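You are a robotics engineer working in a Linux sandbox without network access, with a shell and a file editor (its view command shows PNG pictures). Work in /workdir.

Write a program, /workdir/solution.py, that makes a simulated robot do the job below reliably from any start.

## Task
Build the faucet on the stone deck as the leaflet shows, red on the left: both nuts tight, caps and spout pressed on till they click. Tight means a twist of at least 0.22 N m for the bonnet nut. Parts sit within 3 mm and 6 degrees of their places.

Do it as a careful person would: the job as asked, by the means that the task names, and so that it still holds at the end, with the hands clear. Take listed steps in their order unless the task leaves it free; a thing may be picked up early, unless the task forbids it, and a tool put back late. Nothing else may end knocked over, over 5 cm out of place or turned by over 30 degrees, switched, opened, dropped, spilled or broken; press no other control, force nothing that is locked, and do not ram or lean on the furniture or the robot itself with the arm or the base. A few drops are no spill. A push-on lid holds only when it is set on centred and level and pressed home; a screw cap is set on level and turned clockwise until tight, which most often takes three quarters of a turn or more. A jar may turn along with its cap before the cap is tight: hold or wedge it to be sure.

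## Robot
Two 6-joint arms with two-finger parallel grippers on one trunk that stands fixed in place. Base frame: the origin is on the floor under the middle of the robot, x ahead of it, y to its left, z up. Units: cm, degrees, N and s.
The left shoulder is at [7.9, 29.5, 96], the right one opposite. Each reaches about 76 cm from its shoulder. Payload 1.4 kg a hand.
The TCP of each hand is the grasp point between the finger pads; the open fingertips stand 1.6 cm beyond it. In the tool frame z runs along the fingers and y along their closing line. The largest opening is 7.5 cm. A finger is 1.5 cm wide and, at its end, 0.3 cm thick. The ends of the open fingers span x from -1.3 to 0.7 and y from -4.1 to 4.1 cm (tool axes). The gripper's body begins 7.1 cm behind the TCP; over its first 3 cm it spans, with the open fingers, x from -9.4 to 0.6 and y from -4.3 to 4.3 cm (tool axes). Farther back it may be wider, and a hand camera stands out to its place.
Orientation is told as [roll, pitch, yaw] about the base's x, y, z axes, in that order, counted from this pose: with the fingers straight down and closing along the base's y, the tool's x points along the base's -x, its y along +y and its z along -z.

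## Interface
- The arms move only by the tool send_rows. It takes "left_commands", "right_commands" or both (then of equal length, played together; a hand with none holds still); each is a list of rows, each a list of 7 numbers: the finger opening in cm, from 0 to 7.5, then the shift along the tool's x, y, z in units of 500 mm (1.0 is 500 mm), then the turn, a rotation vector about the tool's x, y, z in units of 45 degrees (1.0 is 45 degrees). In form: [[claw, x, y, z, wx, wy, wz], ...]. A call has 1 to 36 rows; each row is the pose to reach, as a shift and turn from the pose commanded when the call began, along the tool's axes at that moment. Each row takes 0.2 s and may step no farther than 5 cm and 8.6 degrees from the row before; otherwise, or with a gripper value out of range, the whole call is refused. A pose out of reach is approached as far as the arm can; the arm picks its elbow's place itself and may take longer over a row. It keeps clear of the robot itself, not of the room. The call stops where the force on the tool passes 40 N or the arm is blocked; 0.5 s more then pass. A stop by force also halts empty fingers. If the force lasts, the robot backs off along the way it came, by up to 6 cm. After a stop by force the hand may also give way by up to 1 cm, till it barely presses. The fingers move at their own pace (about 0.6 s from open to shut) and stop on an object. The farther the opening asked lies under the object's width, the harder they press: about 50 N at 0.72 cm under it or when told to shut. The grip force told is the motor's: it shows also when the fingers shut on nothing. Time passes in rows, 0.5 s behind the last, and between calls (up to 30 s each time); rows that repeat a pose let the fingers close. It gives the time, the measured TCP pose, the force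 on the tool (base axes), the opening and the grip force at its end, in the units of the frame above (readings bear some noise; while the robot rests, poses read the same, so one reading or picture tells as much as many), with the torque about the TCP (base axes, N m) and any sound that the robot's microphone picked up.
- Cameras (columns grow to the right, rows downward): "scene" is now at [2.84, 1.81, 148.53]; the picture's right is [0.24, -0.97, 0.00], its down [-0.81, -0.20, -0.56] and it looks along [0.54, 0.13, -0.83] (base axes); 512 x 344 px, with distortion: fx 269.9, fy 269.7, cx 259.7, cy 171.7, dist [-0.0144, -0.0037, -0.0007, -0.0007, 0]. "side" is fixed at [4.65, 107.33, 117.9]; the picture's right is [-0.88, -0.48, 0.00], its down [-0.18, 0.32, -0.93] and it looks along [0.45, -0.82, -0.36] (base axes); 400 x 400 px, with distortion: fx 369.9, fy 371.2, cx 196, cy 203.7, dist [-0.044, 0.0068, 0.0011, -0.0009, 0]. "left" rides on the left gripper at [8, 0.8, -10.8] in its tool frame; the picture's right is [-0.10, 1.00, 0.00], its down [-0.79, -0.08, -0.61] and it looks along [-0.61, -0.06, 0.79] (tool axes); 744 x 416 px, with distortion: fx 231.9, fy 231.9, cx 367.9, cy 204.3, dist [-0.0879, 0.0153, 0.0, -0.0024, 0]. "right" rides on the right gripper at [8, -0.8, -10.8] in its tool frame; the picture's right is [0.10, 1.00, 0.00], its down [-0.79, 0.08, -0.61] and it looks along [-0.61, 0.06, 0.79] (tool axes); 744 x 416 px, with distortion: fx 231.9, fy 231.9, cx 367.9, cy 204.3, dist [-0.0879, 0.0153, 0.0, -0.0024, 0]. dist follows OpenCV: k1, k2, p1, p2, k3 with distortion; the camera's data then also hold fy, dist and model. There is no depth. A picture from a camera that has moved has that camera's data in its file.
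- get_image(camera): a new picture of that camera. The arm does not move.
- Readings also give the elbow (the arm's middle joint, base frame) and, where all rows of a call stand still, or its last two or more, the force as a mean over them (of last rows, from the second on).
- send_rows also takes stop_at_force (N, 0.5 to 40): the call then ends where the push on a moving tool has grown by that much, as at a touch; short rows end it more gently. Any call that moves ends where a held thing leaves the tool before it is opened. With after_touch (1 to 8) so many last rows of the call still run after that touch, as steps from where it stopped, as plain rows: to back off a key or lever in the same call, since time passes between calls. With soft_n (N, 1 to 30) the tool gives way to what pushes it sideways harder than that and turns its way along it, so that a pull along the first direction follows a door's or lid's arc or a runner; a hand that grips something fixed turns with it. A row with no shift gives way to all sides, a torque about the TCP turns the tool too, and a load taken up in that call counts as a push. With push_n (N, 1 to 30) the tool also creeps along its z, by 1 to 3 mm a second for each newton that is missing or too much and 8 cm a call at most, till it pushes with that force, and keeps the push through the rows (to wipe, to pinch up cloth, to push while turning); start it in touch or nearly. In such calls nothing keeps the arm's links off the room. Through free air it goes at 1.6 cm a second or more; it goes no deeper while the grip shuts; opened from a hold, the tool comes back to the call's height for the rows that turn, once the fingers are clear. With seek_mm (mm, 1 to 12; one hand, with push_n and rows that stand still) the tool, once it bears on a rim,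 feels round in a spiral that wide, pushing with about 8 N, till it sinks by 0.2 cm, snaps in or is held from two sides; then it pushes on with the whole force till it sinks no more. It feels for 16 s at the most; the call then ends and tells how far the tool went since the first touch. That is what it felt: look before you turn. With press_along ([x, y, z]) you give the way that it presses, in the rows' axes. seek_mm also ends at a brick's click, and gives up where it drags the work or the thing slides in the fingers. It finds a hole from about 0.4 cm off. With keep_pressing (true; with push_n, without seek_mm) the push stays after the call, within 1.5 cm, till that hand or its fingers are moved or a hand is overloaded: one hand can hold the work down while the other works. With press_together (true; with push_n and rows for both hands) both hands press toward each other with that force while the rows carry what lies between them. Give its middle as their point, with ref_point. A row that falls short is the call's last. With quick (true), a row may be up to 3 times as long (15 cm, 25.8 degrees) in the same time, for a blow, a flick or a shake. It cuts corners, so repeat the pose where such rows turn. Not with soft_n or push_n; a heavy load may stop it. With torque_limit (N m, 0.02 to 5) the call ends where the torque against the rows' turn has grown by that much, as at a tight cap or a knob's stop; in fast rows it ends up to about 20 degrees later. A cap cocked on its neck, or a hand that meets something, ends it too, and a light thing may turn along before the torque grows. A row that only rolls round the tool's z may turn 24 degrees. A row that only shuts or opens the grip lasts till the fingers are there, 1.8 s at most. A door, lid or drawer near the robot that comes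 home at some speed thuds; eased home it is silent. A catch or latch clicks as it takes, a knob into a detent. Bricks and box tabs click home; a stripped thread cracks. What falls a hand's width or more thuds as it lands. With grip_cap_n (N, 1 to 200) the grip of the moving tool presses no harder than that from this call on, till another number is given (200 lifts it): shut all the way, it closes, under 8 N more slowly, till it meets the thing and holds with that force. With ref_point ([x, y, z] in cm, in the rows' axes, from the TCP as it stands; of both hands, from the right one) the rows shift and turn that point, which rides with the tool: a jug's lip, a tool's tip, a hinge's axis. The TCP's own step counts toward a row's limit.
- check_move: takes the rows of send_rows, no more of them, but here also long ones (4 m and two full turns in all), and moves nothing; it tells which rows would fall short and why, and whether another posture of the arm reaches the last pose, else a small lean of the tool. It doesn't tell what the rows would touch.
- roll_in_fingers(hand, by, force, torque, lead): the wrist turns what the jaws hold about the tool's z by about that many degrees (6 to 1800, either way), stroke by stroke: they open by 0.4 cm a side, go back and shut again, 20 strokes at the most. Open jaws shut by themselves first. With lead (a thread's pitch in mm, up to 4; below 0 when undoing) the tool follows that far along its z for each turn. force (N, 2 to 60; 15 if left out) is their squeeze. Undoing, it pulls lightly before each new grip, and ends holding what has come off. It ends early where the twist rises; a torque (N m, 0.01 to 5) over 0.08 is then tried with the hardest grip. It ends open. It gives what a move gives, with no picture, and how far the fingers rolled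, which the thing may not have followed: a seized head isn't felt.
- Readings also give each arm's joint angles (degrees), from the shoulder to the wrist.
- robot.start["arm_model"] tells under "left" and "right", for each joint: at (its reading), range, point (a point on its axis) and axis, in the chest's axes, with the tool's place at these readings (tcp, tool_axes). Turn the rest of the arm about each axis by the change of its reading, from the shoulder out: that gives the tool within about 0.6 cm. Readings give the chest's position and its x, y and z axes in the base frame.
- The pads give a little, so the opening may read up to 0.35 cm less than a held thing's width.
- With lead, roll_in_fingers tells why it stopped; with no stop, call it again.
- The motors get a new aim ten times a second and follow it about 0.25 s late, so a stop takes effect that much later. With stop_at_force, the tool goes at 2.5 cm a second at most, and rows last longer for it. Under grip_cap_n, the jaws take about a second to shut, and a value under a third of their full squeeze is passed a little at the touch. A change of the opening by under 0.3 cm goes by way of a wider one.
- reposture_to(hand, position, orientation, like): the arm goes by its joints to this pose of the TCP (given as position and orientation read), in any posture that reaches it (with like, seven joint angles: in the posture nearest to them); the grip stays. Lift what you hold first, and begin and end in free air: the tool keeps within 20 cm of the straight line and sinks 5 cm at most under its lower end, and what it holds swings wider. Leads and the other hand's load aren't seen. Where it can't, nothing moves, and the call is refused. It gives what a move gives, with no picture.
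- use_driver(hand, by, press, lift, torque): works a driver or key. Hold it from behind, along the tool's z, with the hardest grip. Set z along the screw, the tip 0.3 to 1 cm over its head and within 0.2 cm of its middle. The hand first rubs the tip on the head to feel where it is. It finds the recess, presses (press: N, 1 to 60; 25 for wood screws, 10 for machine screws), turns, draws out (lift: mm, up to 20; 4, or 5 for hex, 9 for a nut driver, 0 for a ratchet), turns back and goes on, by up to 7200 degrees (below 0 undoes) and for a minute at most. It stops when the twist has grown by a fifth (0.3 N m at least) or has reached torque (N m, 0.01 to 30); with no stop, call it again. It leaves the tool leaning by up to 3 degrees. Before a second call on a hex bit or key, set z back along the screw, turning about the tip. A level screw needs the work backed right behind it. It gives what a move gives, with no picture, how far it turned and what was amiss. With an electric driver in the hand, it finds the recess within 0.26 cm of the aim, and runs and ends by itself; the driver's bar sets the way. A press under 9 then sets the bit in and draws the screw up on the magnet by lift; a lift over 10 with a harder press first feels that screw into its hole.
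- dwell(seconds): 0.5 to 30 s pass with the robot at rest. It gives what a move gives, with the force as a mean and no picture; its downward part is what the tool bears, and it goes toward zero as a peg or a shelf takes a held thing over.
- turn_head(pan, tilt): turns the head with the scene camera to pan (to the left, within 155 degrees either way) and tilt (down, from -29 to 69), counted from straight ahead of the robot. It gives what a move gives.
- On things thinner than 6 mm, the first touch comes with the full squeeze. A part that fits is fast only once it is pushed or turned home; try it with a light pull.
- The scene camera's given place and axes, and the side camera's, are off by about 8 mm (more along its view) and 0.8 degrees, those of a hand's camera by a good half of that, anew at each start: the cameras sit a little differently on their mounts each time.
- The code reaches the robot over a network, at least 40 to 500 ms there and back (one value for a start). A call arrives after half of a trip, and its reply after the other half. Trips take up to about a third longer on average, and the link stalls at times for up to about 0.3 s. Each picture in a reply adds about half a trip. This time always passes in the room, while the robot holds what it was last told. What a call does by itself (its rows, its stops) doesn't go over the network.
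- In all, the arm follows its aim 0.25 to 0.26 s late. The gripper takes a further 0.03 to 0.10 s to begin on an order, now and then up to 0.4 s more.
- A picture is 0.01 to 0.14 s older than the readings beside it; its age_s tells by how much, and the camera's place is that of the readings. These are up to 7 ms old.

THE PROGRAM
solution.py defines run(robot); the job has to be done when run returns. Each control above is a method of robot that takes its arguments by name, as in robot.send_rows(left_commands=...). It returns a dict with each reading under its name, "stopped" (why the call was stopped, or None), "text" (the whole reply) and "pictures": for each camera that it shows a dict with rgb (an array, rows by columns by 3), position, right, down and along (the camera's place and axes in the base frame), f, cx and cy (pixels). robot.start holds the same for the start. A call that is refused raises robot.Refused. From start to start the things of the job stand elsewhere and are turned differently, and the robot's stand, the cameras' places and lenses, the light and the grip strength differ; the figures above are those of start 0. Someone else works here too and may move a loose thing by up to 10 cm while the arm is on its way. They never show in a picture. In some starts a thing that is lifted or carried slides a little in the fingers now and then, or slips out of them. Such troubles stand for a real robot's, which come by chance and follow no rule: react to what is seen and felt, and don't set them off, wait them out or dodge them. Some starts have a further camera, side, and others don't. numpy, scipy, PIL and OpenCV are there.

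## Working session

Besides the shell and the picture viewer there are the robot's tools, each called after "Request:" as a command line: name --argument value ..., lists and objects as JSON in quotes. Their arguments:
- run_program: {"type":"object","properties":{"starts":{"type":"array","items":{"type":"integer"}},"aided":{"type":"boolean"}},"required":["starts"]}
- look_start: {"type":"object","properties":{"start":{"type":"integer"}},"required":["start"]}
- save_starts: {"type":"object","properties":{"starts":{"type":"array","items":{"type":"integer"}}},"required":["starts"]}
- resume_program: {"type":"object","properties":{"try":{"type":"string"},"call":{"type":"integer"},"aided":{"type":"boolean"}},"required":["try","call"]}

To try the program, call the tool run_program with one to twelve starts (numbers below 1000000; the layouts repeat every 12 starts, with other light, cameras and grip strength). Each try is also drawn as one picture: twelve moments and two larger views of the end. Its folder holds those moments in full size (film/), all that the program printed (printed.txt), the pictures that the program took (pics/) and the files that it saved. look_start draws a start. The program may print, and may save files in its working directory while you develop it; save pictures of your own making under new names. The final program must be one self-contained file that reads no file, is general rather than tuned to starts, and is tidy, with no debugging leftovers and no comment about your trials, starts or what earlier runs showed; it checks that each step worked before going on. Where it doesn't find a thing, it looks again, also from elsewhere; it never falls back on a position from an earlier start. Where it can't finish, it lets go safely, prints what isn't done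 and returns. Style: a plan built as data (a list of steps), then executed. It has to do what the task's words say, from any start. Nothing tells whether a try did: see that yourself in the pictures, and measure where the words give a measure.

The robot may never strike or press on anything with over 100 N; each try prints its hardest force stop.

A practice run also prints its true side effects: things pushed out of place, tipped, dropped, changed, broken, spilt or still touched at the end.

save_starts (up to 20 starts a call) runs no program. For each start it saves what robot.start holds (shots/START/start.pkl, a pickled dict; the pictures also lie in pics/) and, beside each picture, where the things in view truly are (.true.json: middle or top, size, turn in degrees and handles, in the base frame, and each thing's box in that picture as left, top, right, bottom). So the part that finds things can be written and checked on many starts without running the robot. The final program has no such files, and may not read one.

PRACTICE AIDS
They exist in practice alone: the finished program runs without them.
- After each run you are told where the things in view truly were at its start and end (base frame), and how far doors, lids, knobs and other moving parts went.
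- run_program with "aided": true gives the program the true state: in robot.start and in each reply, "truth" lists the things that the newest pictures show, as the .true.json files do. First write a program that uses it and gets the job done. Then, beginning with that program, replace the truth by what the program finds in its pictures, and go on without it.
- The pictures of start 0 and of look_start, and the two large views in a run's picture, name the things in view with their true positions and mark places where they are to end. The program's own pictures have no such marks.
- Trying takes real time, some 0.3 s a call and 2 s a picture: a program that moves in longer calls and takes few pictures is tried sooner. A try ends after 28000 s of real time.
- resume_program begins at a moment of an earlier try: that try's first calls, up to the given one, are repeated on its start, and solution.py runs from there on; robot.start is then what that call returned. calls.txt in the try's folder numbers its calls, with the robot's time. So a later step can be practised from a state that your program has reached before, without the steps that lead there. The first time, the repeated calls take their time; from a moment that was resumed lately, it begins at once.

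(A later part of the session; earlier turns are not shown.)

```bash
cd /workdir && cat src/85_planning.py src/30_things.py
```

```text
# ----------------------------------------------------------------------------------------------
# Planning: which arm takes a part in which way, and how the hand gets there.
# ----------------------------------------------------------------------------------------------

LEANS = (12, 22, 30, 36, 41, 45, 49, 52, 56, 60, 65, 71, 78)
SPIN_STEP = 7.5
SPINS = np.arange(0, 360, SPIN_STEP)
SPUN = np.array([upright(0, spin) for spin in SPINS])


@dataclass
class Hold:
    """An arm with its grip, spun about the part's axis. The open hand comes from above, or head on."""
    side: str
    grip: Grip
    spin: float
    head_on: bool = False

    def hand(self, part, back=0.0):
        pose = part @ upright(0, self.spin) @ self.grip.pose
        return shifted(pose, back * self.way(pose))

    def way(self, hand):
        return -hand[:3, 2] if self.head_on else Z

    def clear(self, thing, part):
        """How far back along that way the fingers are clear of the thing, which has the pose part."""
        top = apply(part, thing.kind.shape.skin)[:, 2].max()
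        return 1 + (thing.kind.radius + 1 if self.head_on else top - apply(self.hand(part), FINGER_END)[2])


def grips_for(thing):
    grips = [replace(grip, lean=lean) for grip in thing.kind.grips for lean in LEANS]
    for waist, bite in itertools.product(thing.kind.waists if thing.fallen else (), (0.25, 0.55, 0.9)):
        if waist.width / 6 < bite < waist.width / 1.5:
            grips += [replace(waist, lean=lean, bite=bite, cost=waist.cost + 4 - 2 * bite) for lean in range(-175, 180, 10)]
    return grips


def clearances(obstacles, side, poses, balls):
    """For each pose of the hand and each of its balls: the room to the obstacles, and the height over the bench.
    The last ball also stands for the rest of the arm."""
    poses = np.array(poses)
    points = balls[:, :3] @ poses[:, :3, :3].transpose(0, 2, 1) + poses[:, None, :3, 3]
    room = obstacles.distance(points) - balls[:, 3]
    room[:, -1] = np.minimum(room[:, -1], obstacles.distance(links(side, poses)).min(1) - LINK_RADIUS)
    return room, points[..., 2] - balls[:, 3] - BENCH_Z


class Site:
    """A pose of a part, and what it costs to hold it there and up to rise over it: by side, grip and spin.
    The costs begin as the arms' strain; the want of room is added for those that are examined."""

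    def __init__(self, scene, thing, grips, pose, taking, rise=1.5):
        self.scene, self.thing, self.grips, self.pose, self.taking = scene, thing, grips, pose, taking
        self.floor = scene.floor(apply(pose, Z * thing.kind.height / 2), slab=False) - BENCH_Z
        self.examined = {}
        hands = pose @ SPUN @ np.array([grip.pose for grip in grips])[:, None]
        lowest = (hands[..., 2, :3] @ HAND_CORNERS.T).min(-1) + hands[..., 2, 3] - BENCH_Z
        costs = 0.8 * np.arccos(np.clip(-hands[..., 2, 2], -1, 1)) ** 2 + 4 * abs(hands[..., 2, 1])
        costs[(lowest < self.floor - 0.3) | (abs(hands[..., 2, 1]) > 0.5)] = np.inf
        for row, grip in zip(costs, grips):
            row += taking * grip.cost
            if taking and grip.spins:
                row[~np.isin(SPINS, grip.spins)] = np.inf
        self.costs, fit = np.array([costs, costs]), np.isfinite(costs)
        for table, side in zip(self.costs, SIDES):
            table[fit] += np.maximum(strain(side, hands[fit]), strain(side, frame(Z * rise) @ hands[fit]))

    @cached_property
    def others(self):
        return self.scene.solids([self.thing], lambda other, foot: other.kind.large or norm(foot - self.pose[:3, 3]) < 38)

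    @cached_property
    def own(self):
        return self.thing.shape.moved(self.pose)

    def examine(self, index):
        """The hold at this index, with its cost made final."""
        if index not in self.examined:
            side, grip = SIDES[index[0]], self.grips[index[1]]
            holds = [Hold(side, grip, SPINS[index[2]], head_on) for head_on in (False, True)]
            costs = [self.crowding(holds[0], self.others, grip.width, (grip.width + grip.opening) / 2, grip.opening)]
            if grip.bite and clearances(self.own, side, [holds[0].hand(self.pose)], hand_balls(side, grip.width))[0].min() < -0.15:
                costs = [np.inf]
            if (self.taking or grip.bite) and np.isfinite(costs[0]):
                costs = [costs[0] + self.crowding(holds[0], self.own, grip.opening),
                         costs[0] + self.crowding(holds[1], self.own + self.others, grip.opening) + 0.3]
            self.costs[index] += min(costs)
            self.examined[index] = holds[np.argmin(costs)]
        return self.examined[index]

    def crowding(self, hold, obstacles, *gaps):
        balls, poses = hand_balls(hold.side, *gaps), np.array([hold.hand(self.pose, back) for back in (0, 1, 2.2, 3.6, 5.2, 7)])
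        room, height = clearances(obstacles, hold.side, poses, balls)
        room, height, tips = room.min(0), height.min(0) - self.floor, balls[:, 2] > -1.5
        rest = min(room[~tips].min(), height[~tips].min())
        clear = shifted(hold.hand(self.pose, hold.clear(self.thing, self.pose) + 2.5), -1.5 * outward(hold.side, self.pose[:3, 3]))
        if min(room[tips].min(), height[tips].min() + 0.15) < 0.03 or rest < 0.1 or leeway(solve(hold.side, np.array([*poses, clear]))[0]).min() < 3:
            return np.inf
        return 6 * max(0.8 - room[tips].min(), 0) ** 2 + 2 * max(1.3 - rest, 0) ** 2


def cheapest(totals, needs, bound):
    """The cheapest entry of a table of costs whose first axes are side and grip, examining only what it must.
    totals gives a part of the table, needs the sites and indices that an entry rests on."""
    table = totals(...)
    while table.min() < bound:
        entry = np.unravel_index(table.argmin(), table.shape)
        fresh = [(site, index) for site, index in needs(*entry) if index not in site.examined]
        if not fresh:
            return table.min(), entry, [site.examine(index) for site, index in needs(*entry)]
        fresh[0][0].examine(fresh[0][1])
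        table[entry[:2]] = totals(entry[:2])
    return np.inf, None, [None, None]


def best_carry(source, target, misfit, bound=40):
    """The cheapest holds at the two sites with one arm and grip. misfit is the cost by the change of spin."""
    turned = misfit[(np.arange(len(SPINS)) - np.arange(len(SPINS))[:, None]) % len(SPINS)]
    cost, _, holds = cheapest(lambda where: source.costs[where][..., None] + 1.3 * target.costs[where][..., None, :] + turned,
                              lambda side, grip, i, j: [(source, (side, grip, i)), (target, (side, grip, j))], min(bound, 40))
    return cost, *holds


def misfits(kind, swivels=False):
    """What it costs to set a part down turned by each spin from the way it should be."""
    off = abs(wrap(SPINS, kind.period)) if kind.period else 0 * SPINS
    return np.where(off < 1, 0, 5 + off / 40 if swivels else np.inf)


def free_spots(scene, thing):
    """Open places on the slab and on or between the trays, where a part can be put down: the roomiest first."""
    spots = grid(*WORK_AREA, 1.5).reshape(-1, 3)
    corners = [apply(scene.pose(other), (*((SLAB_HALF if other is scene.deck else TRAY_HALF) - 3) * signs, 0))[:2]
               for other in scene.known([scene.deck, *scene.trays]) for signs in itertools.product((-1, 1), repeat=2)]
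    spots = spots[(np.c_[spots[:, :2], np.ones(len(spots))] @ ConvexHull(corners).equations.T).max(1) < 0]
    spots[:, 2] = scene.floor(spots)
    around = scene.floor(spots[:, None] + (thing.kind.radius + 1) * SPUN[::6, :3, 0])
    spots = spots[(around == spots[:, 2:]).all(1)]
    room, chosen = scene.room(spots, scene.solids([thing])) - thing.kind.radius, []
    while room.max(initial=0) > 1.5:
        chosen.append(spots[room.argmax()])
        room[norm(spots - chosen[-1]) < 7] = 0
    return chosen


@dataclass(eq=False)
class Stop:
    """A place on a part's way: where it is let go, and where it is then taken up again."""
    put: Site
    take: Site
    rest: np.ndarray
    cost: float


def stops_for(scene, thing, grips):
    """The ways to put a part down on the bench. A fallen one may also be laid down, or let go tilted."""
    kind, others = thing.kind, scene.solids([thing])
    ways = [(rest, 0) for rest in kind.rests if rest is UPRIGHT or thing.fallen and Thing(kind, rest).lying]
    ways += [(UPRIGHT, tilt) for tilt in kind.tilts if thing.fallen]
    for spot in free_spots(scene, thing):
        standing = Site(scene, thing, grips, frame(spot), True)
        for rest, tilt in ways:
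            level = rest is UPRIGHT and not tilt
            for yaw in np.arange(0, kind.period or 1, 15) if level else np.arange(0, 360, 30):
                pose = upright(spot, yaw) @ frame(R=turn(Y * tilt)) @ rest
                pose[2, 3] += spot[2] - apply(pose, kind.shape.skin)[:, 2].min()
                skin = apply(pose, kind.shape.skin)
                if (scene.floor(skin) == spot[2]).all() and scene.room(skin * (1, 1, 0) + Z * spot[2], others).min() > 1:
                    same = rest is UPRIGHT and not kind.period
                    take = standing if same else Site(scene, thing, grips, upright(spot, yaw) @ rest, True)
                    yield Stop(Site(scene, thing, grips, pose, False), take, rest, 3 if level else 5 + tilt / 20)


@dataclass
class Leg:
    """One carry of a part: to its seat, or else to a stop on the way."""
    cost: float
    take: Hold
    put: Hold
    stop: Stop = None


def plan_leg(scene, thing, pose, seat, rise):
    """The next carry of a part from this pose toward its seat. It makes stops if that is easier, or the only way."""
    def least(site, onward):
        return (site.costs.min(-1) + onward).min()

    def search(source, depth, bound):
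        best = Leg(*best_carry(source, target, misfits(thing.kind, thing.kind is SPOUT), bound))
        hopes = {stop: least(source, arriving[stop]) + to_go[depth - 1][stop] for stop in stops} if depth else {}
        for stop in sorted(hopes, key=hopes.get)[:30]:
            room = min(best.cost, bound) - stop.cost - to_go[depth - 1][stop]
            cost, take, put = best_carry(source, stop.put, misfits(thing.kind), room)
            if take:
                cost += stop.cost + search(stop.take, depth - 1, min(best.cost, bound) - cost - stop.cost).cost
                best = min(best, Leg(cost, take, put, stop), key=lambda leg: leg.cost)
        return best

    grips = grips_for(thing)
    start, target = Site(scene, thing, grips, pose, True), Site(scene, thing, grips, seat, False, rise)
    leg = search(start, 0, 40)
    if leg.cost > 9 and examine_best(start):
        stops = list(stops_for(scene, thing, grips))
        arriving = {stop: 1.3 * stop.put.costs.min(-1) + stop.cost for stop in stops}
        onward, to_go = 1.3 * target.costs.min(-1), []
        for depth in range(1, 4 if thing.fallen else 2):
            to_go.append({stop: least(stop.take, onward) for stop in stops})
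            onward = np.min([onward] + [arriving[stop] + to_go[-1][stop] for stop in stops], axis=0)
            if depth == 1 or not leg.take:
                leg = search(start, depth, 40 + 20 * depth)
    if leg.take and not leg.take.grip.bite:
        leg.put = replace(leg.put, head_on=leg.take.head_on)
    return leg if leg.take else None


def examine_best(site, bound=40):
    """The easiest hold at a site, if there is one."""
    return cheapest(lambda where: site.costs[where].copy(), lambda *index: [(site, index)], bound)[2][0]


@dataclass
class Hook:
    """Shut fingertips, turned on edge, that reach into the top of a part."""
    side: str
    lean: float
    roll: float
    aside: float

    def hand(self, top):
        out = outward(self.side, top)
        R = leaning(heading(out) + self.aside, self.lean) @ turn(Z * self.roll)
        return frame(top + 0.4 * out - R @ FINGER_END, R)


def plan_drag(scene, thing, seat, rise):
    """A hook, and the easiest slide with it that takes a part to where it can be gripped."""
    def path(slide):
        return np.linspace(0 * Z, slide, math.ceil(norm(slide)) + 1)

    def cost_of(hook, slide):
        poses = np.array([shifted(hook.hand(top), step) for step in (Z * 2, *path(slide)[::2], slide)])
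        room = np.minimum(*clearances(others, hook.side, poses, hand_balls(hook.side, 0.0))).min()
        return strain(hook.side, poses).max() + (2 * max(1.5 - room, 0) ** 2 if room > 0.2 else np.inf)

    def options():
        for site, slide in sorted(ends, key=lambda end: end[0].costs.min() + norm(end[1]) / 4):
            if examine_best(site, 20):
                hook = min(hooks, key=lambda hook: cost_of(hook, slide))
                if cost_of(hook, slide) < np.inf and plan_leg(scene, thing, site.pose, seat, rise):
                    yield site.costs.min() + norm(slide) / 4 + cost_of(hook, slide), hook, slide + 0.5 * unit(slide)

    foot, others = scene.foot(thing), scene.solids([thing])
    top, least_room = foot + Z * thing.kind.height, min(thing.kind.radius + 0.4, scene.room(foot, others) - 0.1)
    hooks = [Hook(*choice) for choice in itertools.product(SIDES, (40, 48, 56, 61, 65, 68), (90, -90), (0, -7, 7, -14, 14))]
    hooks = sorted(hooks, key=lambda hook: cost_of(hook, 0 * Z))[:20]
    ends = [(Site(scene, thing, grips_for(thing), frame(foot + slide), True), slide)
            for slide in grid((-15, -24), (0, 24), 1.0).reshape(-1, 3) * (1, 1, 0)
            if norm(slide) > 2 and not np.ptp(scene.floor(foot + path(slide))) and scene.room(foot + path(slide), others).min() > least_room]
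    return min(itertools.islice(options(), 6), key=lambda option: option[0], default=(None, None, None))[1:]


def plan_stroke(scene, thing, wanted):
    """A hold on a part that sits on its post, and how much of the wanted turn can be made from it."""
    pose = scene.pose(thing)
    source, swept = (Site(scene, thing, grips_for(thing), pose, taking) for taking in (True, False))
    steps = np.arange(round(min(abs(wanted), 120) / SPIN_STEP) + 1)
    passed = (np.arange(len(SPINS))[:, None] + int(np.sign(wanted)) * steps) % len(SPINS)
    shortfall = 5 * steps[-1] / (steps + 1e-3) + 2 * (steps < steps[-1])
    _, entry, holds = cheapest(
        lambda where: np.maximum(source.costs[where][..., None], np.maximum.accumulate(swept.costs[where][..., passed], -1)) + shortfall,
        lambda side, grip, i, k: [(source, (side, grip, i))] + [(swept, (side, grip, j)) for j in passed[i, k:0:-1]], 40)
    if entry and (entry[-1] < steps[-1] or abs(wanted) > 120):
        wanted = math.copysign(entry[-1] * SPIN_STEP, wanted)
    return holds[0], wanted


def plan_way(obstacles, side, start, goal, balls):
    """Straight stretches from start to goal that keep clear: as few and as low as will do. None if there are none."""
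    def room(poses):
        return np.minimum(*clearances(obstacles, side, poses, balls)).min(1)

    ends, best = room([start, goal]), (-0.8, None)
    q_start, spare_start = solve(side, start)
    for by_home, rise in itertools.product((False, True), (None, 0, 3, 6, 10, 15, 21)):
        stops, level = [start, goal], max(start[2, 3], goal[2, 3]) + (rise or 0)
        if rise is not None:
            stops[1:1] = [within_reach(side, shifted(end, Z * (level - end[2, 3]))) if level > end[2, 3] + 0.5 else None for end in stops]
        if by_home:
            stops.insert(len(stops) // 2, polar(side, heading(outward(side, (start + goal)[:3, 3] / 2)), 40, level, 25))
        stops = [stop for stop in stops if stop is not None]
        poses = np.array([pose for a, b in zip(stops, stops[1:]) for pose in line(a, b)])
        q, spare = solve(side, poses)
        if spare.min() > min(0.7, spare_start - 0.04) and leeway(q).min() > min(2, leeway(q_start) - 1):
            wanted = [end - 0.2 + 0.3 * norm((poses[:, :3, 3] - pose[:3, 3])[:, :2]) for end, pose in zip(ends, (start, goal))]
            spare_room = (room(poses) - np.minimum(3.0, np.minimum(*wanted))).min()
            if spare_room > 0:
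                return stops[1:]
            best = max(best, (spare_room, stops[1:]), key=lambda option: option[0])
    return best[1]


# ----------------------------------------------------------------------------------------------
# The things of the job. Each stands on its own origin with its axis along z.
# The deck's x runs to its back, its y to its left as seen from the front.
# ----------------------------------------------------------------------------------------------

BENCH_Z = 74.0
SLAB_HALF, SLAB_TOP = np.array([6.45, 15.95]), 6.6
POSTS = {"hot": (-1.0, 10.2), "cold": (-1.0, -10.2), "shank": (-1.0, 0.0), "guide": (3.8, 0.0)}
TRAY_HALF, TRAY_FLOOR, TRAY_RIM = np.array([16.0, 11.85]), 0.4, 1.0


def on_post(post, height):
    return frame((*POSTS[post], SLAB_TOP + height))


def deck():
    valve = lathe((0, 2.1, 1.4, 1.4, BRASS, "fh", 1.0))
    return (box((*-SLAB_HALF, SLAB_TOP - 1.9), (*SLAB_HALF, SLAB_TOP - 0.05), shown=True) + painted(SLAB_HALF, SLAB_TOP, WHITE)
            + box((-6, 11.5, 0), (6, 15.5, 4.6)) + box((-6, -15.5, 0), (6, -11.5, 4.6))
            + valve.moved(on_post("hot", 0)) + valve.moved(on_post("cold", 0))
            + lathe((0, 5.55, 0.8, 0.8, BRASS, "f"), (5.55, 5.8, 0.8, 0.55, BARE, "h")).moved(on_post("shank", 0))
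            + lathe((0, 3.1, 0.83, 0.83, BARE, "fh")).moved(on_post("guide", 0)))


def tray():
    """Only its rim: the floor counts as a part of the bench."""
    rims = []
    for yaw, (ahead, aside) in zip((0, 90, 180, 270), [TRAY_HALF, TRAY_HALF[::-1]] * 2):
        corners = list(itertools.product((ahead - 0.35, ahead), (0.5 - aside, aside - 0.5), (0, TRAY_RIM)))
        rims.append(block(apply(upright((0, 0, 0), yaw), corners), [(4, 6), (5, 7)]))
    return joined(rims) + painted(TRAY_HALF, TRAY_FLOOR, SKY)


def cartridge(colour):
    return lathe((0, 0.45, 0.98, 0.98, BARE, "f"), (0.45, 2.14, 0.98, 0.98, BARE, "f"), (2.14, 2.38, 1.31, 1.31, BARE, "fh"),
                 (2.38, 4.8, 0.8, 0.8, colour, "fh"), (4.8, 7.72, 0.43, 0.43, BRASS, "h"))


def index_cap(colour):
    return lathe((0, 0.85, 1.095, 1.095, BARE, "f"), (0.85, 1.2, 1.095, 1.095, BARE, "f"), (1.2, 1.46, 1.095, 0.89, colour, "h"))


def cross_handle():
    arm = lathe((1.0, 2.9, 0.49, 0.49, BARE, ""), (2.9, 3.23, 0.68, 0.68, BARE, "f"), (3.23, 3.36, 0.68, 0.57, BARE, "h"))
    arm = arm.moved(frame(Z * 1.35, turn(Y * 90))) + Shape(marks=[(x, 0, 2.18 if x < 1 else 1.85, WHITE) for x in (0.8, 1.8, 2.5)])
    return lathe((0, 2.17, 1.16, 1.16, STEEL, "fh", 0.44)) + joined([arm.moved(upright(0, yaw)) for yaw in (0, 90, 180, 270)])


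SPOUT_ARC = 4.17
AT_OUTLET = frame((-2 * SPOUT_ARC, 0, 0))


def spout():
    arc = [(SPOUT_ARC * (math.cos(a) - 1), 0, 8.77 + SPOUT_ARC * math.sin(a)) for a in np.linspace(0, np.pi, 11)]
    return (lathe((0, 3.9, 1.41, 1.41, BARE, "fh")) + tube([(0, 0, 3.9)] + arc, 1.06)
            + lathe((7.3, 8.9, 1.12, 1.12, BARE, "fh")).moved(AT_OUTLET))


@dataclass(frozen=True)
class Grip:
    """The fingers close across a part's axis, leaning from it."""
    tip: float  # how high over its foot their tips go
    width: float
    cost: float = 0.0  # how much less sure this is than the part's best grip
    spins: tuple = ()  # the only ways that the hand may be turned about the part's axis
    short: float = 0.0  # how far short of that axis the pads close
    lean: float = 0.0
    bite: float = 0.0  # for a fallen part: how far the tips pass its axis, which they do at the height tip

    @property
    def opening(self):
        return min(self.width + 1.8, FULLY_OPEN)

    @cached_property
    def pose(self):
        R = leaning(0, self.lean)
        if self.bite:
            return frame(Z * self.tip - R @ (FINGER_END - Z * self.bite), R)
        return frame((-self.short, 0, self.tip + (R @ (PAD - FINGERTIP))[2]) - R @ PAD, R)


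UPRIGHT = np.eye(4)


def upside_down(height):
    return frame(Z * height, turn(X * 180))


def on_its_side(middle, radius, slope=0.0, spin=0.0):
    return frame(Z * radius, turn(Y * (90 - slope))) @ upright(-Z * middle, spin)


@dataclass(frozen=True, eq=False)
class Kind:
    name: str
    shape: Shape
    height: float
    radius: float
    plain: float  # how well its shape matches a clear picture of it, with all its paints
    faint: float  # the least match that tells it from the background, with its fast paints alone
    grips: tuple = ()
    period: float = 0.0  # the turn that leaves it looking the same, or 0 if it is round
    stand: Shape = Shape()  # what it rests on or in till it is first taken
    raised: float = 0.0  # how high that stand holds it
    squeeze: float = 200.0  # the hardest grip that it takes, in N
    hollow: bool = False  # whether a fingertip finds a hold in its top
    rests: tuple = (UPRIGHT,)  # its poses over a floor that it has fallen on
    waists: tuple = ()  # where it can be gripped then
    tilts: tuple = ()  # tilts from which it drops back on its foot

    @property
    def large(self):
        return self.radius > 5


SQUARELY = 0, 90, 180, 270
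DECK = Kind("deck", deck(), 12.4, 6.5, 0.75, 0.42, period=360)
TRAY = Kind("tray", tray(), TRAY_RIM, 11.0, 0.7, 0.35, period=180)
RING = Kind("empty holder", lathe((0, 1.0, 1.6, 1.6, DARK, "fh", 1.09)), 1.0, 1.6, 0.8, 0.45)
RED_CARTRIDGE = Kind("red cartridge", cartridge(RED), 7.72, 1.3, 0.58, 0.38, (Grip(2.8, 1.6), Grip(5.4, 0.86, 1.5)),
                     rests=(UPRIGHT, on_its_side(3.86, 1.55, 8.5), on_its_side(3.86, 1.06, -9.3)),
                     waists=(Grip(3.8, 1.6), Grip(6.3, 0.86, 1.0)))
BLUE_CARTRIDGE = replace(RED_CARTRIDGE, name="blue cartridge", shape=cartridge(BLUE))
NUT = Kind("bonnet nut", lathe((0, 1.78, 1.845, 1.845, BRASS, "fh", 0.89)), 1.78, 1.85, 0.8, 0.45,
           (Grip(0.45, 3.65), Grip(0.85, 3.65, 2.0)), hollow=True,
           rests=(UPRIGHT, on_its_side(0.89, 1.845)), waists=(Grip(0.89, 3.65),), tilts=(22, 42))
TALL_BASE = Kind("tall base", lathe((0, 1.15, 2.72, 2.37, BARE, "f"), (1.15, 3.28, 2.37, 2.37, BARE, "h"),
                                    (3.28, 4.68, 2.37, 1.36, STEEL, "h", 0.89)), 4.68, 2.72, 0.8, 0.34,
                 (Grip(1.35, 4.74), Grip(2.3, 4.74, 1.5)), hollow=True,
                 rests=(UPRIGHT, on_its_side(2.34, 2.46, -6), upside_down(4.68)), waists=(Grip(2.3, 4.74),), tilts=(18, 32))
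HANDLE = Kind("cross handle", cross_handle(), 2.17, 2.4, 0.5, 0.24, (Grip(0.45, 6.72, 0.0, SQUARELY),), period=90,
              rests=(UPRIGHT, upside_down(2.17)), waists=(Grip(1.35, 6.72, 0.0, SQUARELY),), tilts=(45, 65))
RED_CAP = Kind("red index cap", index_cap(RED), 1.46, 1.1, 0.75, 0.43, (Grip(0.35, 2.19), Grip(0.72, 2.19, 3.0)),
               rests=(UPRIGHT, on_its_side(0.73, 1.095), upside_down(1.46)), waists=(Grip(0.7, 2.19),), tilts=(20, 38))
BLUE_CAP = replace(RED_CAP, name="blue index cap", shape=index_cap(BLUE))
GASKET = Kind("gasket", lathe((0, 0.5, 2.75, 2.75, DARK, "fh", 0.835)), 0.5, 2.75, 0.8, 0.42,
              (Grip(-0.45, 5.45), Grip(0.02, 5.45, 5.0)),
              stand=lathe((-0.9, 0, 2.0, 2.0, BARE, "")), raised=0.9, squeeze=12.0)
LOW_BASE = Kind("low base", lathe((0, 1.2, 2.69, 2.69, BARE, "fh"), (1.2, 2.1, 2.69, 1.79, STEEL, "h", 0.83)),
                2.1, 2.69, 0.8, 0.34, (Grip(0.3, 5.3), Grip(0.72, 5.3, 3.0)), hollow=True,
                rests=(UPRIGHT, on_its_side(1.05, 2.69), upside_down(2.1)), waists=(Grip(0.6, 5.3),), tilts=(35, 60))
ROD = Kind("lift rod", lathe((0, 9.4, 0.3, 0.3, BARE, "h")), 9.4, 1.16, 0.8, 0.38, (Grip(4.5, 0.6), Grip(6.5, 0.6, 0.3)),
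           stand=lathe((0, 2.5, 1.16, 1.16, DARK, "fh")),
           rests=(on_its_side(4.7, 0.3),), waists=(Grip(5.6, 0.6), Grip(7.6, 0.6, 0.3)))
ROD_CAP = Kind("white rod cap", lathe((0, 1.04, 0.78, 0.78, BARE, "f"), (1.04, 1.98, 0.87, 0.87, WHITE, "f"),
                                      (1.98, 2.2, 0.87, 0.55, WHITE, "h")), 2.2, 0.87, 0.68, 0.23, (Grip(0.75, 1.7),),
               rests=(UPRIGHT, on_its_side(1.1, 0.87, 3)), waists=(Grip(1.4, 1.7),), tilts=(14, 25))
SPOUT = Kind("spout", spout(), 14.0, 1.41, 0.8, 0.35,
             (Grip(4.2, 2.12), Grip(8.8, 2.12, 0.5, (0,), 0.15), Grip(8.8, 2.12, 0.5, (180,), -0.15),
              Grip(10.6, 2.12, 2.0, (0,), 1.1), Grip(10.6, 2.12, 2.0, (180,), -1.1)), period=360,
             stand=lathe((0, 7.3, 1.0, 1.0, DARK, "f")).moved(AT_OUTLET),
             rests=(on_its_side(7, 1.3, -2, 90), on_its_side(7, 1.3, -2, -90)), waists=(Grip(5.8, 2.12), Grip(8.0, 2.12)))
PARTS = (RED_CARTRIDGE, BLUE_CARTRIDGE, NUT, NUT, TALL_BASE, TALL_BASE, HANDLE, HANDLE, RED_CAP, BLUE_CAP,
         GASKET, LOW_BASE, ROD, ROD_CAP, SPOUT)
```

```bash
cd /workdir && cat src/50_kinematics.py src/60_belief.py src/70_arm.py
```

```text
# ----------------------------------------------------------------------------------------------
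# The arms' build: six joints from the shoulder to the wrist.
# ----------------------------------------------------------------------------------------------

SIDES = ("left", "right")
MIRROR = {"left": -1.0, "right": 1.0}
SHOULDER = {"left": np.array([6.0, 30.0, 96.0]), "right": np.array([6.0, -30.0, 96.0])}
SHOULDER_ARM, UPPER_ARM, FOREARM, WRIST, ELBOW_KINK = 2.0, 26.4, 25.225, 7.4, 13.755
WRIST_IN_TOOL, LINK_RADIUS = np.array([-4.4, 0.0, -16.63]), 4.0
JOINT_RANGE = np.array([[-148, 173], [-88, 118], [ELBOW_KINK, 155], [-88, 88], [2, 178], [-118, 118]])
LEAST_SPARE = 0.55  # with less reach left over, the elbow may snap through
FINGERS_DOWN = np.diag([-1.0, 1.0, -1.0])
FINGERTIP, FINGER_END, PAD = np.array([(0.7, 0.0, 1.6), (0.1, 0.0, 1.6), (0.0, 0.0, 0.7)])
CAMERA_MOUNT = {side: upright((0, 0, 0), -5.6 * MIRROR[side]) @ frame((8.06, 0, -10.78), turn(Y * -37.73) @ turn(Z * 90))
                for side in SIDES}


def leaning(yaw, lean):
    """The tool's axes with the fingers closing level and leaning from straight down toward yaw."""
    return turn(Z * yaw) @ turn(Y * -lean) @ FINGERS_DOWN


def forward(side, q):
    """The tool's pose, and a point and the axis of each joint."""
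    mirror = MIRROR[side]
    swing, lift, elbow, pitch, splay, roll = np.radians(q)
    out = np.array([math.cos(mirror * swing), math.sin(mirror * swing), 0.0])
    across = np.array([-out[1], out[0], 0.0])
    slopes = lift + np.array([0, elbow - math.radians(ELBOW_KINK), elbow + pitch, elbow + pitch + math.pi / 2])
    upper, fore, wrist, under = np.outer(np.sin(slopes), out) + np.outer(np.cos(slopes), Z)
    points = np.cumsum([SHOULDER[side], SHOULDER_ARM * out, UPPER_ARM * upper, FOREARM * fore, WRIST * wrist, 0 * Z], axis=0)
    z = wrist * math.sin(splay) + across * mirror * math.cos(splay)
    x = under * math.cos(roll) + cross(z, under) * mirror * math.sin(roll)
    R = np.c_[x, cross(z, x), z]
    return frame(points[-1] - R @ WRIST_IN_TOOL, R), points, np.array([mirror * Z, across, across, across, mirror * under, mirror * z])


def solve(side, poses):
    """The joint angles for a pose, or for each of many, and the reach that is left over there."""
    mirror, x, z = MIRROR[side], poses[..., :3, 0], poses[..., :3, 2]
    centre = poses[..., :3, :3] @ WRIST_IN_TOOL + poses[..., :3, 3] - SHOULDER[side]
    out = unit(centre * (1, 1, 0))
    slope = np.arctan2(dot(z, out), z[..., 2]) % (2 * np.pi)
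    ahead, up = dot(centre, out) - SHOULDER_ARM - WRIST * np.sin(slope), centre[..., 2] - WRIST * np.cos(slope)
    span = np.hypot(ahead, up)
    bend = np.arccos(np.clip((span ** 2 - UPPER_ARM ** 2 - FOREARM ** 2) / (2 * UPPER_ARM * FOREARM), -1, 1))
    lift = np.arctan2(ahead, up) - np.arctan2(FOREARM * np.sin(bend), UPPER_ARM + FOREARM * np.cos(bend))
    elbow = bend + math.radians(ELBOW_KINK)
    under = out * np.cos(slope)[..., None] - Z * np.sin(slope)[..., None]
    q = (mirror * np.arctan2(out[..., 1], out[..., 0]), lift, elbow, slope - lift - elbow,
         np.arccos(np.clip(mirror * cross(out, z)[..., 2], -1, 1)), mirror * np.arctan2(dot(cross(under, x), z), dot(under, x)))
    return np.degrees(np.stack(q, axis=-1)), UPPER_ARM + FOREARM - span


def leeway(q):
    """How far the joints are from the ends of their ranges."""
    return np.minimum(q - JOINT_RANGE[:, 0], JOINT_RANGE[:, 1] - q).min(-1)


def links(side, poses):
    """For each of these poses of the hand: points along the arm, from the wrist to halfway up the forearm."""
    _, lift, elbow, pitch, _, _ = np.radians(solve(side, poses)[0]).T[..., None]
    centre = poses[:, :3, :3] @ WRIST_IN_TOOL + poses[:, :3, 3]
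    wrist, fore = (outward(side, centre) * np.sin(slope) + Z * np.cos(slope)
                   for slope in (lift + elbow + pitch, lift + elbow - math.radians(ELBOW_KINK)))
    return np.stack([centre - WRIST / 2 * wrist] + [centre - WRIST * wrist - up * fore for up in (0, 4.5, 9, 13.5)], axis=1)


def strain(side, poses):
    """How ill a pose suits the arm: endless if it is beyond its reach or its joints' ranges."""
    q, spare = solve(side, poses)
    fits = (spare > 0.8) & (leeway(q) > 7) & (abs(q[..., 4] - 90) < 65)
    return np.where(fits, 6 / np.maximum(spare, 0.1) + ((q[..., 4] - 90) / 50) ** 2 + (q[..., 5] / 100) ** 2, np.inf)


def outward(side, point):
    return unit((point - SHOULDER[side]) * (1, 1, 0))


def within_reach(side, pose, spare=2.0):
    """The pose, drawn in toward the shoulder as far as it must be."""
    while norm((pose[:3, 3] - SHOULDER[side])[:2]) > 15:
        q, left_over = solve(side, pose)
        if left_over >= spare and q[3] < JOINT_RANGE[3, 1] - 3:
            break
        pose = shifted(pose, -0.3 * outward(side, pose[:3, 3]))
    return pose


def polar(side, bearing, radius, height, lean):
    return frame(SHOULDER[side] * (1, 1, 0) + turn(Z * bearing) @ (radius, 0, height), leaning(bearing, lean))


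def hand_yaw(pose):
    return heading(cross(pose[:3, 1], Z))


def gravity_load(points, axes):
    """Roughly the torque of the arm's own weight on each joint, as a share of the most it bears."""
    masses = np.array([(points[1] + points[2]) / 2, (points[2] + points[3]) / 2, points[3], points[4]])
    weights = np.array([1.0, 1.0, 0.5, 1.0]) * (np.arange(6)[:, None] <= np.array([1, 2, 3, 5]))
    torques = np.einsum("jm,jmi,ji->j", weights, cross(masses - points[:, None], -Z), axes)
    return torques / np.array([1, 120, 60, 10, 10, 10])


# A finger's sections in the tool frame: z, its back in x, its inner and outer face in y.
FINGER_SECTIONS = [(1.35, -0.48, 0.0, 0.24), (0.05, -1.62, 0.0, 0.47), (-1.05, -2.34, 0.0, 0.66),
                   (-4.65, -5.95, 0.31, 2.14), (-7.1, -8.8, 0.31, 2.6)]
HAND_CORNERS = np.array([(x, sign * y, z) for x, y, z in ((0.1, 0.5, 1.6), (-9.4, 4.3, -7.1), (10, 1.2, -11)) for sign in (1, -1)])
PALM = box((-9.4, -4.3, -10.1), (0.6, 4.3, -7.1))


@lru_cache(64)
def fingers(gap):
    corners = np.array([[(0.66, outer, z), (back, inner, z), (0.66, inner, z), (back, (inner + outer) / 2, z)]
                        for z, back, inner, outer in FINGER_SECTIONS]).reshape(-1, 3)
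    end = np.r_[corners[:12], [(x, y, 1.6) for x in (-0.2, 0.35) for y in (0, 0.2)]]
    parts = (end, [(0, 2), (0, 4), (1, 5), (4, 8), (5, 9)]), (corners[8:16], [(0, 4), (1, 5)]), (corners[12:], [])
    return joined([block((points + (0, gap / 2, 0)) * (1, side, 1), lines) for side in (1, -1) for points, lines in parts])


def chain(a, b):
    """Balls (x, y, z, radius) from a to b, close enough to stand for a rod."""
    a, b = np.array(a, float), np.array(b, float)
    return np.linspace(a, b, math.ceil(norm(b[:3] - a[:3]) / max(0.45, (a[3] + b[3]) / 2)) + 1)


@lru_cache(64)
def hand_balls(side, *gaps):
    """Balls that fill the hand, its camera and the wrist, with the fingers at each of these openings."""
    rods = []
    for z, back, inner, outer in FINGER_SECTIONS:
        r = (outer - inner) / 2
        rods.append([(0.66 - r, inner + r, z, r), (back / 2, inner + 0.8 * r, z, 0.8 * r), (back + r / 2, inner + r / 2, z, r / 2)])
    finger = np.vstack([chain(*ends) for near, far in zip(rods, rods[1:]) for ends in zip(near, far)]
                       + [chain((-0.15, 0.1, 1.5, 0.1), (0.3, 0.1, 1.5, 0.1))])
    balls = [(finger + (0, gap / 2, 0, 0)) * (1, sign, 1, 1) for gap in gaps for sign in (1, -1)]
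    balls += [chain((x, -2.8, -8.6, 1.9), (x, 2.8, -8.6, 1.9)) for x in np.linspace(-7.9, -0.9, 4)]
    cube = apply(CAMERA_MOUNT[side], list(itertools.product((-1.0, 0, 1.0), (-1.0, 1.0), (-2.3, -0.3))))
    return np.vstack(balls + [np.c_[cube, np.full(len(cube), 0.45)], chain((0, 0, -11.6, 1.0), (8.8, 0, -11.6, 1.0)),
                              chain((-4.4, 0, -11, 3.5), (-4.4, 0, -19, LINK_RADIUS))])


# ----------------------------------------------------------------------------------------------
# Belief: one Kalman filter over the arms' errors, the cameras' mounts and the poses of things.
# ----------------------------------------------------------------------------------------------

def carry(T):
    """Turns a step about the origin of the frame T into one about the origin that T is given from."""
    R = T[:3, :3]
    return np.block([[R, np.radians(cross(T[:3, 3], R.T).T)], [np.zeros((3, 3)), R]])


@dataclass
class Estimate:
    """A pose, and its step about the origin for an error in each unknown."""
    pose: np.ndarray
    sway: np.ndarray

    def __matmul__(self, other):
        if isinstance(other, Estimate):
            return Estimate(self.pose @ other.pose, self.sway + carry(self.pose) @ other.sway)
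        return Estimate(self.pose @ other, self.sway)

    def inverse(self):
        back = inverse(self.pose)
        return Estimate(back, -carry(back) @ self.sway)

    def about(self, pivot):
        return carry(frame(-pivot)) @ self.sway


class Belief:
    """Each name stands for six unknowns: a pose, or one number for each joint."""

    def __init__(self, names):
        self.slots = {name: slice(6 * i, 6 * i + 6) for i, name in enumerate(names)}
        self.mean, self.cov = np.zeros(6 * len(names)), np.zeros((6 * len(names),) * 2)
        self.poses = {}

    def pick(self, name):
        return np.eye(len(self.mean))[self.slots[name]]

    def fixed(self, pose):
        return Estimate(pose, np.zeros((6, len(self.mean))))

    def frame(self, name):
        return Estimate(self.poses[name], carry(frame(self.poses[name][:3, 3])) @ self.pick(name))

    def doubt(self, estimate, pivot):
        return estimate.about(pivot) @ self.cov @ estimate.about(pivot).T

    def blur(self, name, noise):
        self.cov[self.slots[name], self.slots[name]] += noise

    def fade(self, name, keep, sigma):
        """Forget part of what is known of these unknowns."""
        slot = self.slots[name]
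        self.mean[slot] *= keep
        self.cov[slot] *= keep
        self.cov[:, slot] *= keep
        self.blur(name, np.diag((1 - keep ** 2) * sigma ** 2 * np.ones(6)))

    def assign(self, name, estimate, noise):
        change = np.eye(len(self.mean))
        change[self.slots[name]] = estimate.about(estimate.pose[:3, 3])
        self.poses[name], self.cov = estimate.pose, change @ self.cov @ change.T
        self.blur(name, noise)

    def learn(self, H, before, step, after):
        """A measurement moved H by step, and narrowed its covariance from before to after."""
        gain = self.cov @ H.T @ np.linalg.inv(before)
        self.cov = self.cov - gain @ (before - after) @ gain.T
        self.cov = (self.cov + self.cov.T) / 2
        change = gain @ step
        self.mean += change
        for name, pose in self.poses.items():
            self.poses[name] = nudged(pose, change[self.slots[name]], pose[:3, 3])


# ----------------------------------------------------------------------------------------------
# An arm. Poses handed to it are true poses: it takes out what is known of its own errors.
# ----------------------------------------------------------------------------------------------

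SLACK = 0.1  # what a move adds to a joint's error
FULLY_OPEN = 7.5
EASING = np.array([0.1, 0.3, 0.55, 0.8])  # the first and last rows' shares of the full speed: the links are springy


class Mishap(Exception):
    """Something went wrong that another try may mend."""


class Arm:
    UNKNOWNS = ("offset", "flex", "slack", "mount")

    def __init__(self, robot, belief, side):
        self.robot, self.belief, self.side = robot, belief, side
        self.q, self.sounds = np.zeros(6), []
        self.take(robot.start)
        self.aim, self.aim_lost, self.claw = self.read, False, min(self.gap, FULLY_OPEN)
        belief.fade((side, "offset"), 0.0, 1.3)
        belief.fade((side, "flex"), 0.0, 0.8)
        belief.assign((side, "mount"), belief.fixed(CAMERA_MOUNT[side]), spread(0.42, 0.33))

    def take(self, reply):
        side = self.side
        axes = Rotation.from_euler("xyz", reply[side + "_orientation"], degrees=True).as_matrix() @ FINGERS_DOWN
        self.moved_to(frame(reply[side + "_position"], axes))
        self.gap, self.angles = reply[side + "_finger_gap"], reply[side + "_joint angles"]
        self.force, self.torque = np.array(reply[side + "_ft_force"]), np.array(reply[side + "_ft_torque"])
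        self.listen(reply)

    def listen(self, reply):
        """Note the sounds of things that click on or off, with the time and the place of the hand."""
        for heard in re.findall("heard:(.*)", reply.get("text", "")):
            self.sounds += [(reply["time"], self.read[:3, 3], word) for word in re.findall("snap|pop", heard)]

    def moved_to(self, read):
        before, self.read, self.q = self.q, read, solve(self.side, read)[0]
        self.belief.fade((self.side, "slack"), math.exp(-norm(self.q - before) / 15), SLACK)

    def errors(self, q):
        """How the joints' errors at this posture follow from the unknowns."""
        offset, flex, slack = (self.belief.pick((self.side, name)) for name in self.UNKNOWNS[:3])
        return offset + gravity_load(*forward(self.side, q)[1:])[:, None] * flex + slack

    def hand(self, q=None):
        q = self.q if q is None else q
        errors = self.errors(q)
        pose, points, axes = forward(self.side, q + errors @ self.belief.mean)
        return Estimate(pose, np.c_[np.radians(cross(points, axes)), axes].T @ errors)

    def joints_for(self, pose):
        q, spare = solve(self.side, pose)
        if spare < min(LEAST_SPARE, solve(self.side, self.hand().pose)[1] - 0.05):
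            raise Mishap(f"the {self.side} arm would be stretched too far")
        return q - self.errors(q) @ self.belief.mean

    def play(self, aims, **options):
        """Send poses, as the motors count them, as rows. Tells why they were cut short, if they were."""
        for first in range(0, len(aims), 36):
            batch = aims[first:first + 36]
            steps = [inverse(self.aim) @ aim for aim in batch]
            rows = [[float(v) for v in (self.claw, *step[:3, 3] / 50, *turn_of(step[:3, :3]) / 45)] for step in steps]
            reply = self.robot.send_rows(**{self.side + "_commands": rows}, **options)
            self.take(reply)
            self.aim = batch[-1]
            if "push_n" in options:
                self.aim, self.aim_lost = frame(self.read[:3, 3], self.aim[:3, :3]), True
            short = step_between(self.aim, self.read, self.aim[:3, 3])
            if reply["stopped"] or norm(short[:3]) > 2.0 or norm(short[3:]) > 8:
                self.aim, self.aim_lost = self.read, True
                return reply["stopped"] or f"the {self.side} hand fell short"
        return None

    def find_aim(self):
        """Rows count from the commanded pose. Where a stop or a push has left that unknown, set it anew."""
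        if self.aim_lost:
            self.aim, self.aim_lost = self.read, False
            angles = Rotation.from_matrix(self.read[:3, :3] @ FINGERS_DOWN).as_euler("xyz", degrees=True)
            with contextlib.suppress(self.robot.Refused):
                self.take(self.robot.reposture_to(hand=self.side, position=self.read[:3, 3].tolist(),
                                                  orientation=angles.tolist(), like=self.angles))

    def follow(self, postures, pace=4.5, **options):
        """Pass through joint postures, easing off and in, at up to pace cm a row. A stretched arm needs time to settle."""
        postures = np.array([solve(self.side, self.aim)[0], *postures])
        aims = [forward(self.side, q)[0] for q in postures]
        steps = np.array([step_between(a, b, a[:3, 3]) for a, b in zip(aims, aims[1:])])
        bends = abs(np.diff(postures[:, :3], axis=0)).max(1)
        marks = np.r_[0, np.cumsum(np.max([norm(steps[:, :3]) / pace, norm(steps[:, 3:]) / 8, bends / pace / 1.3], axis=0) + 1e-6)]
        for count in itertools.count(1):
            speeds = np.append(EASING, 1)[np.minimum(np.minimum(np.arange(count), np.arange(count)[::-1]), len(EASING))]
            if speeds.sum() >= marks[-1]:
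                break
        passed = np.cumsum(speeds) / speeds.sum() * marks[-1]
        rows = np.transpose([np.interp(passed, marks, angles) for angles in postures.T])
        settling = int(min(marks[-1], 12 / max(solve(self.side, aims[-1])[1], 2)))
        return self.play([forward(self.side, q)[0] for q in rows] + aims[-1:] * settling, **options)

    def glide(self, goal, pace=2.5, **options):
        """Move in a straight line."""
        return self.follow([self.joints_for(pose) for pose in line(self.hand().pose, goal)], pace, **options)

    def nudge(self, shift, spin=(0, 0, 0), pivot=None, rows=1, rest=0, **options):
        """Move on from the present aim, so that the joints' trailing is kept as it is."""
        hand = self.hand().pose
        moved = [nudged(hand, np.r_[shift, spin] * min(k / rows, 1), hand[:3, 3] if pivot is None else pivot)
                 for k in range(1, rows + rest + 1)]
        q_aim = solve(self.side, self.aim)[0] - self.joints_for(hand)
        return self.play([forward(self.side, q_aim + self.joints_for(pose))[0] for pose in moved], **options)

    def grip(self, claw, rows=1, **options):
        self.claw = claw
        return self.play([self.aim] * rows, **options)

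    def press(self, force, rows, way=-Z, **options):
        return self.play([self.aim] * rows, push_n=force, press_along=(way @ self.hand().pose[:3, :3]).tolist(), **options)

    def look(self):
        """A picture from the hand. Its camera's place is the newest reading of the hand's."""
        reply = self.robot.get_image(camera=self.side)
        self.listen(reply)
        view = View(reply["pictures"][self.side])
        self.moved_to(view.pose @ inverse(CAMERA_MOUNT[self.side]))
        return view
```

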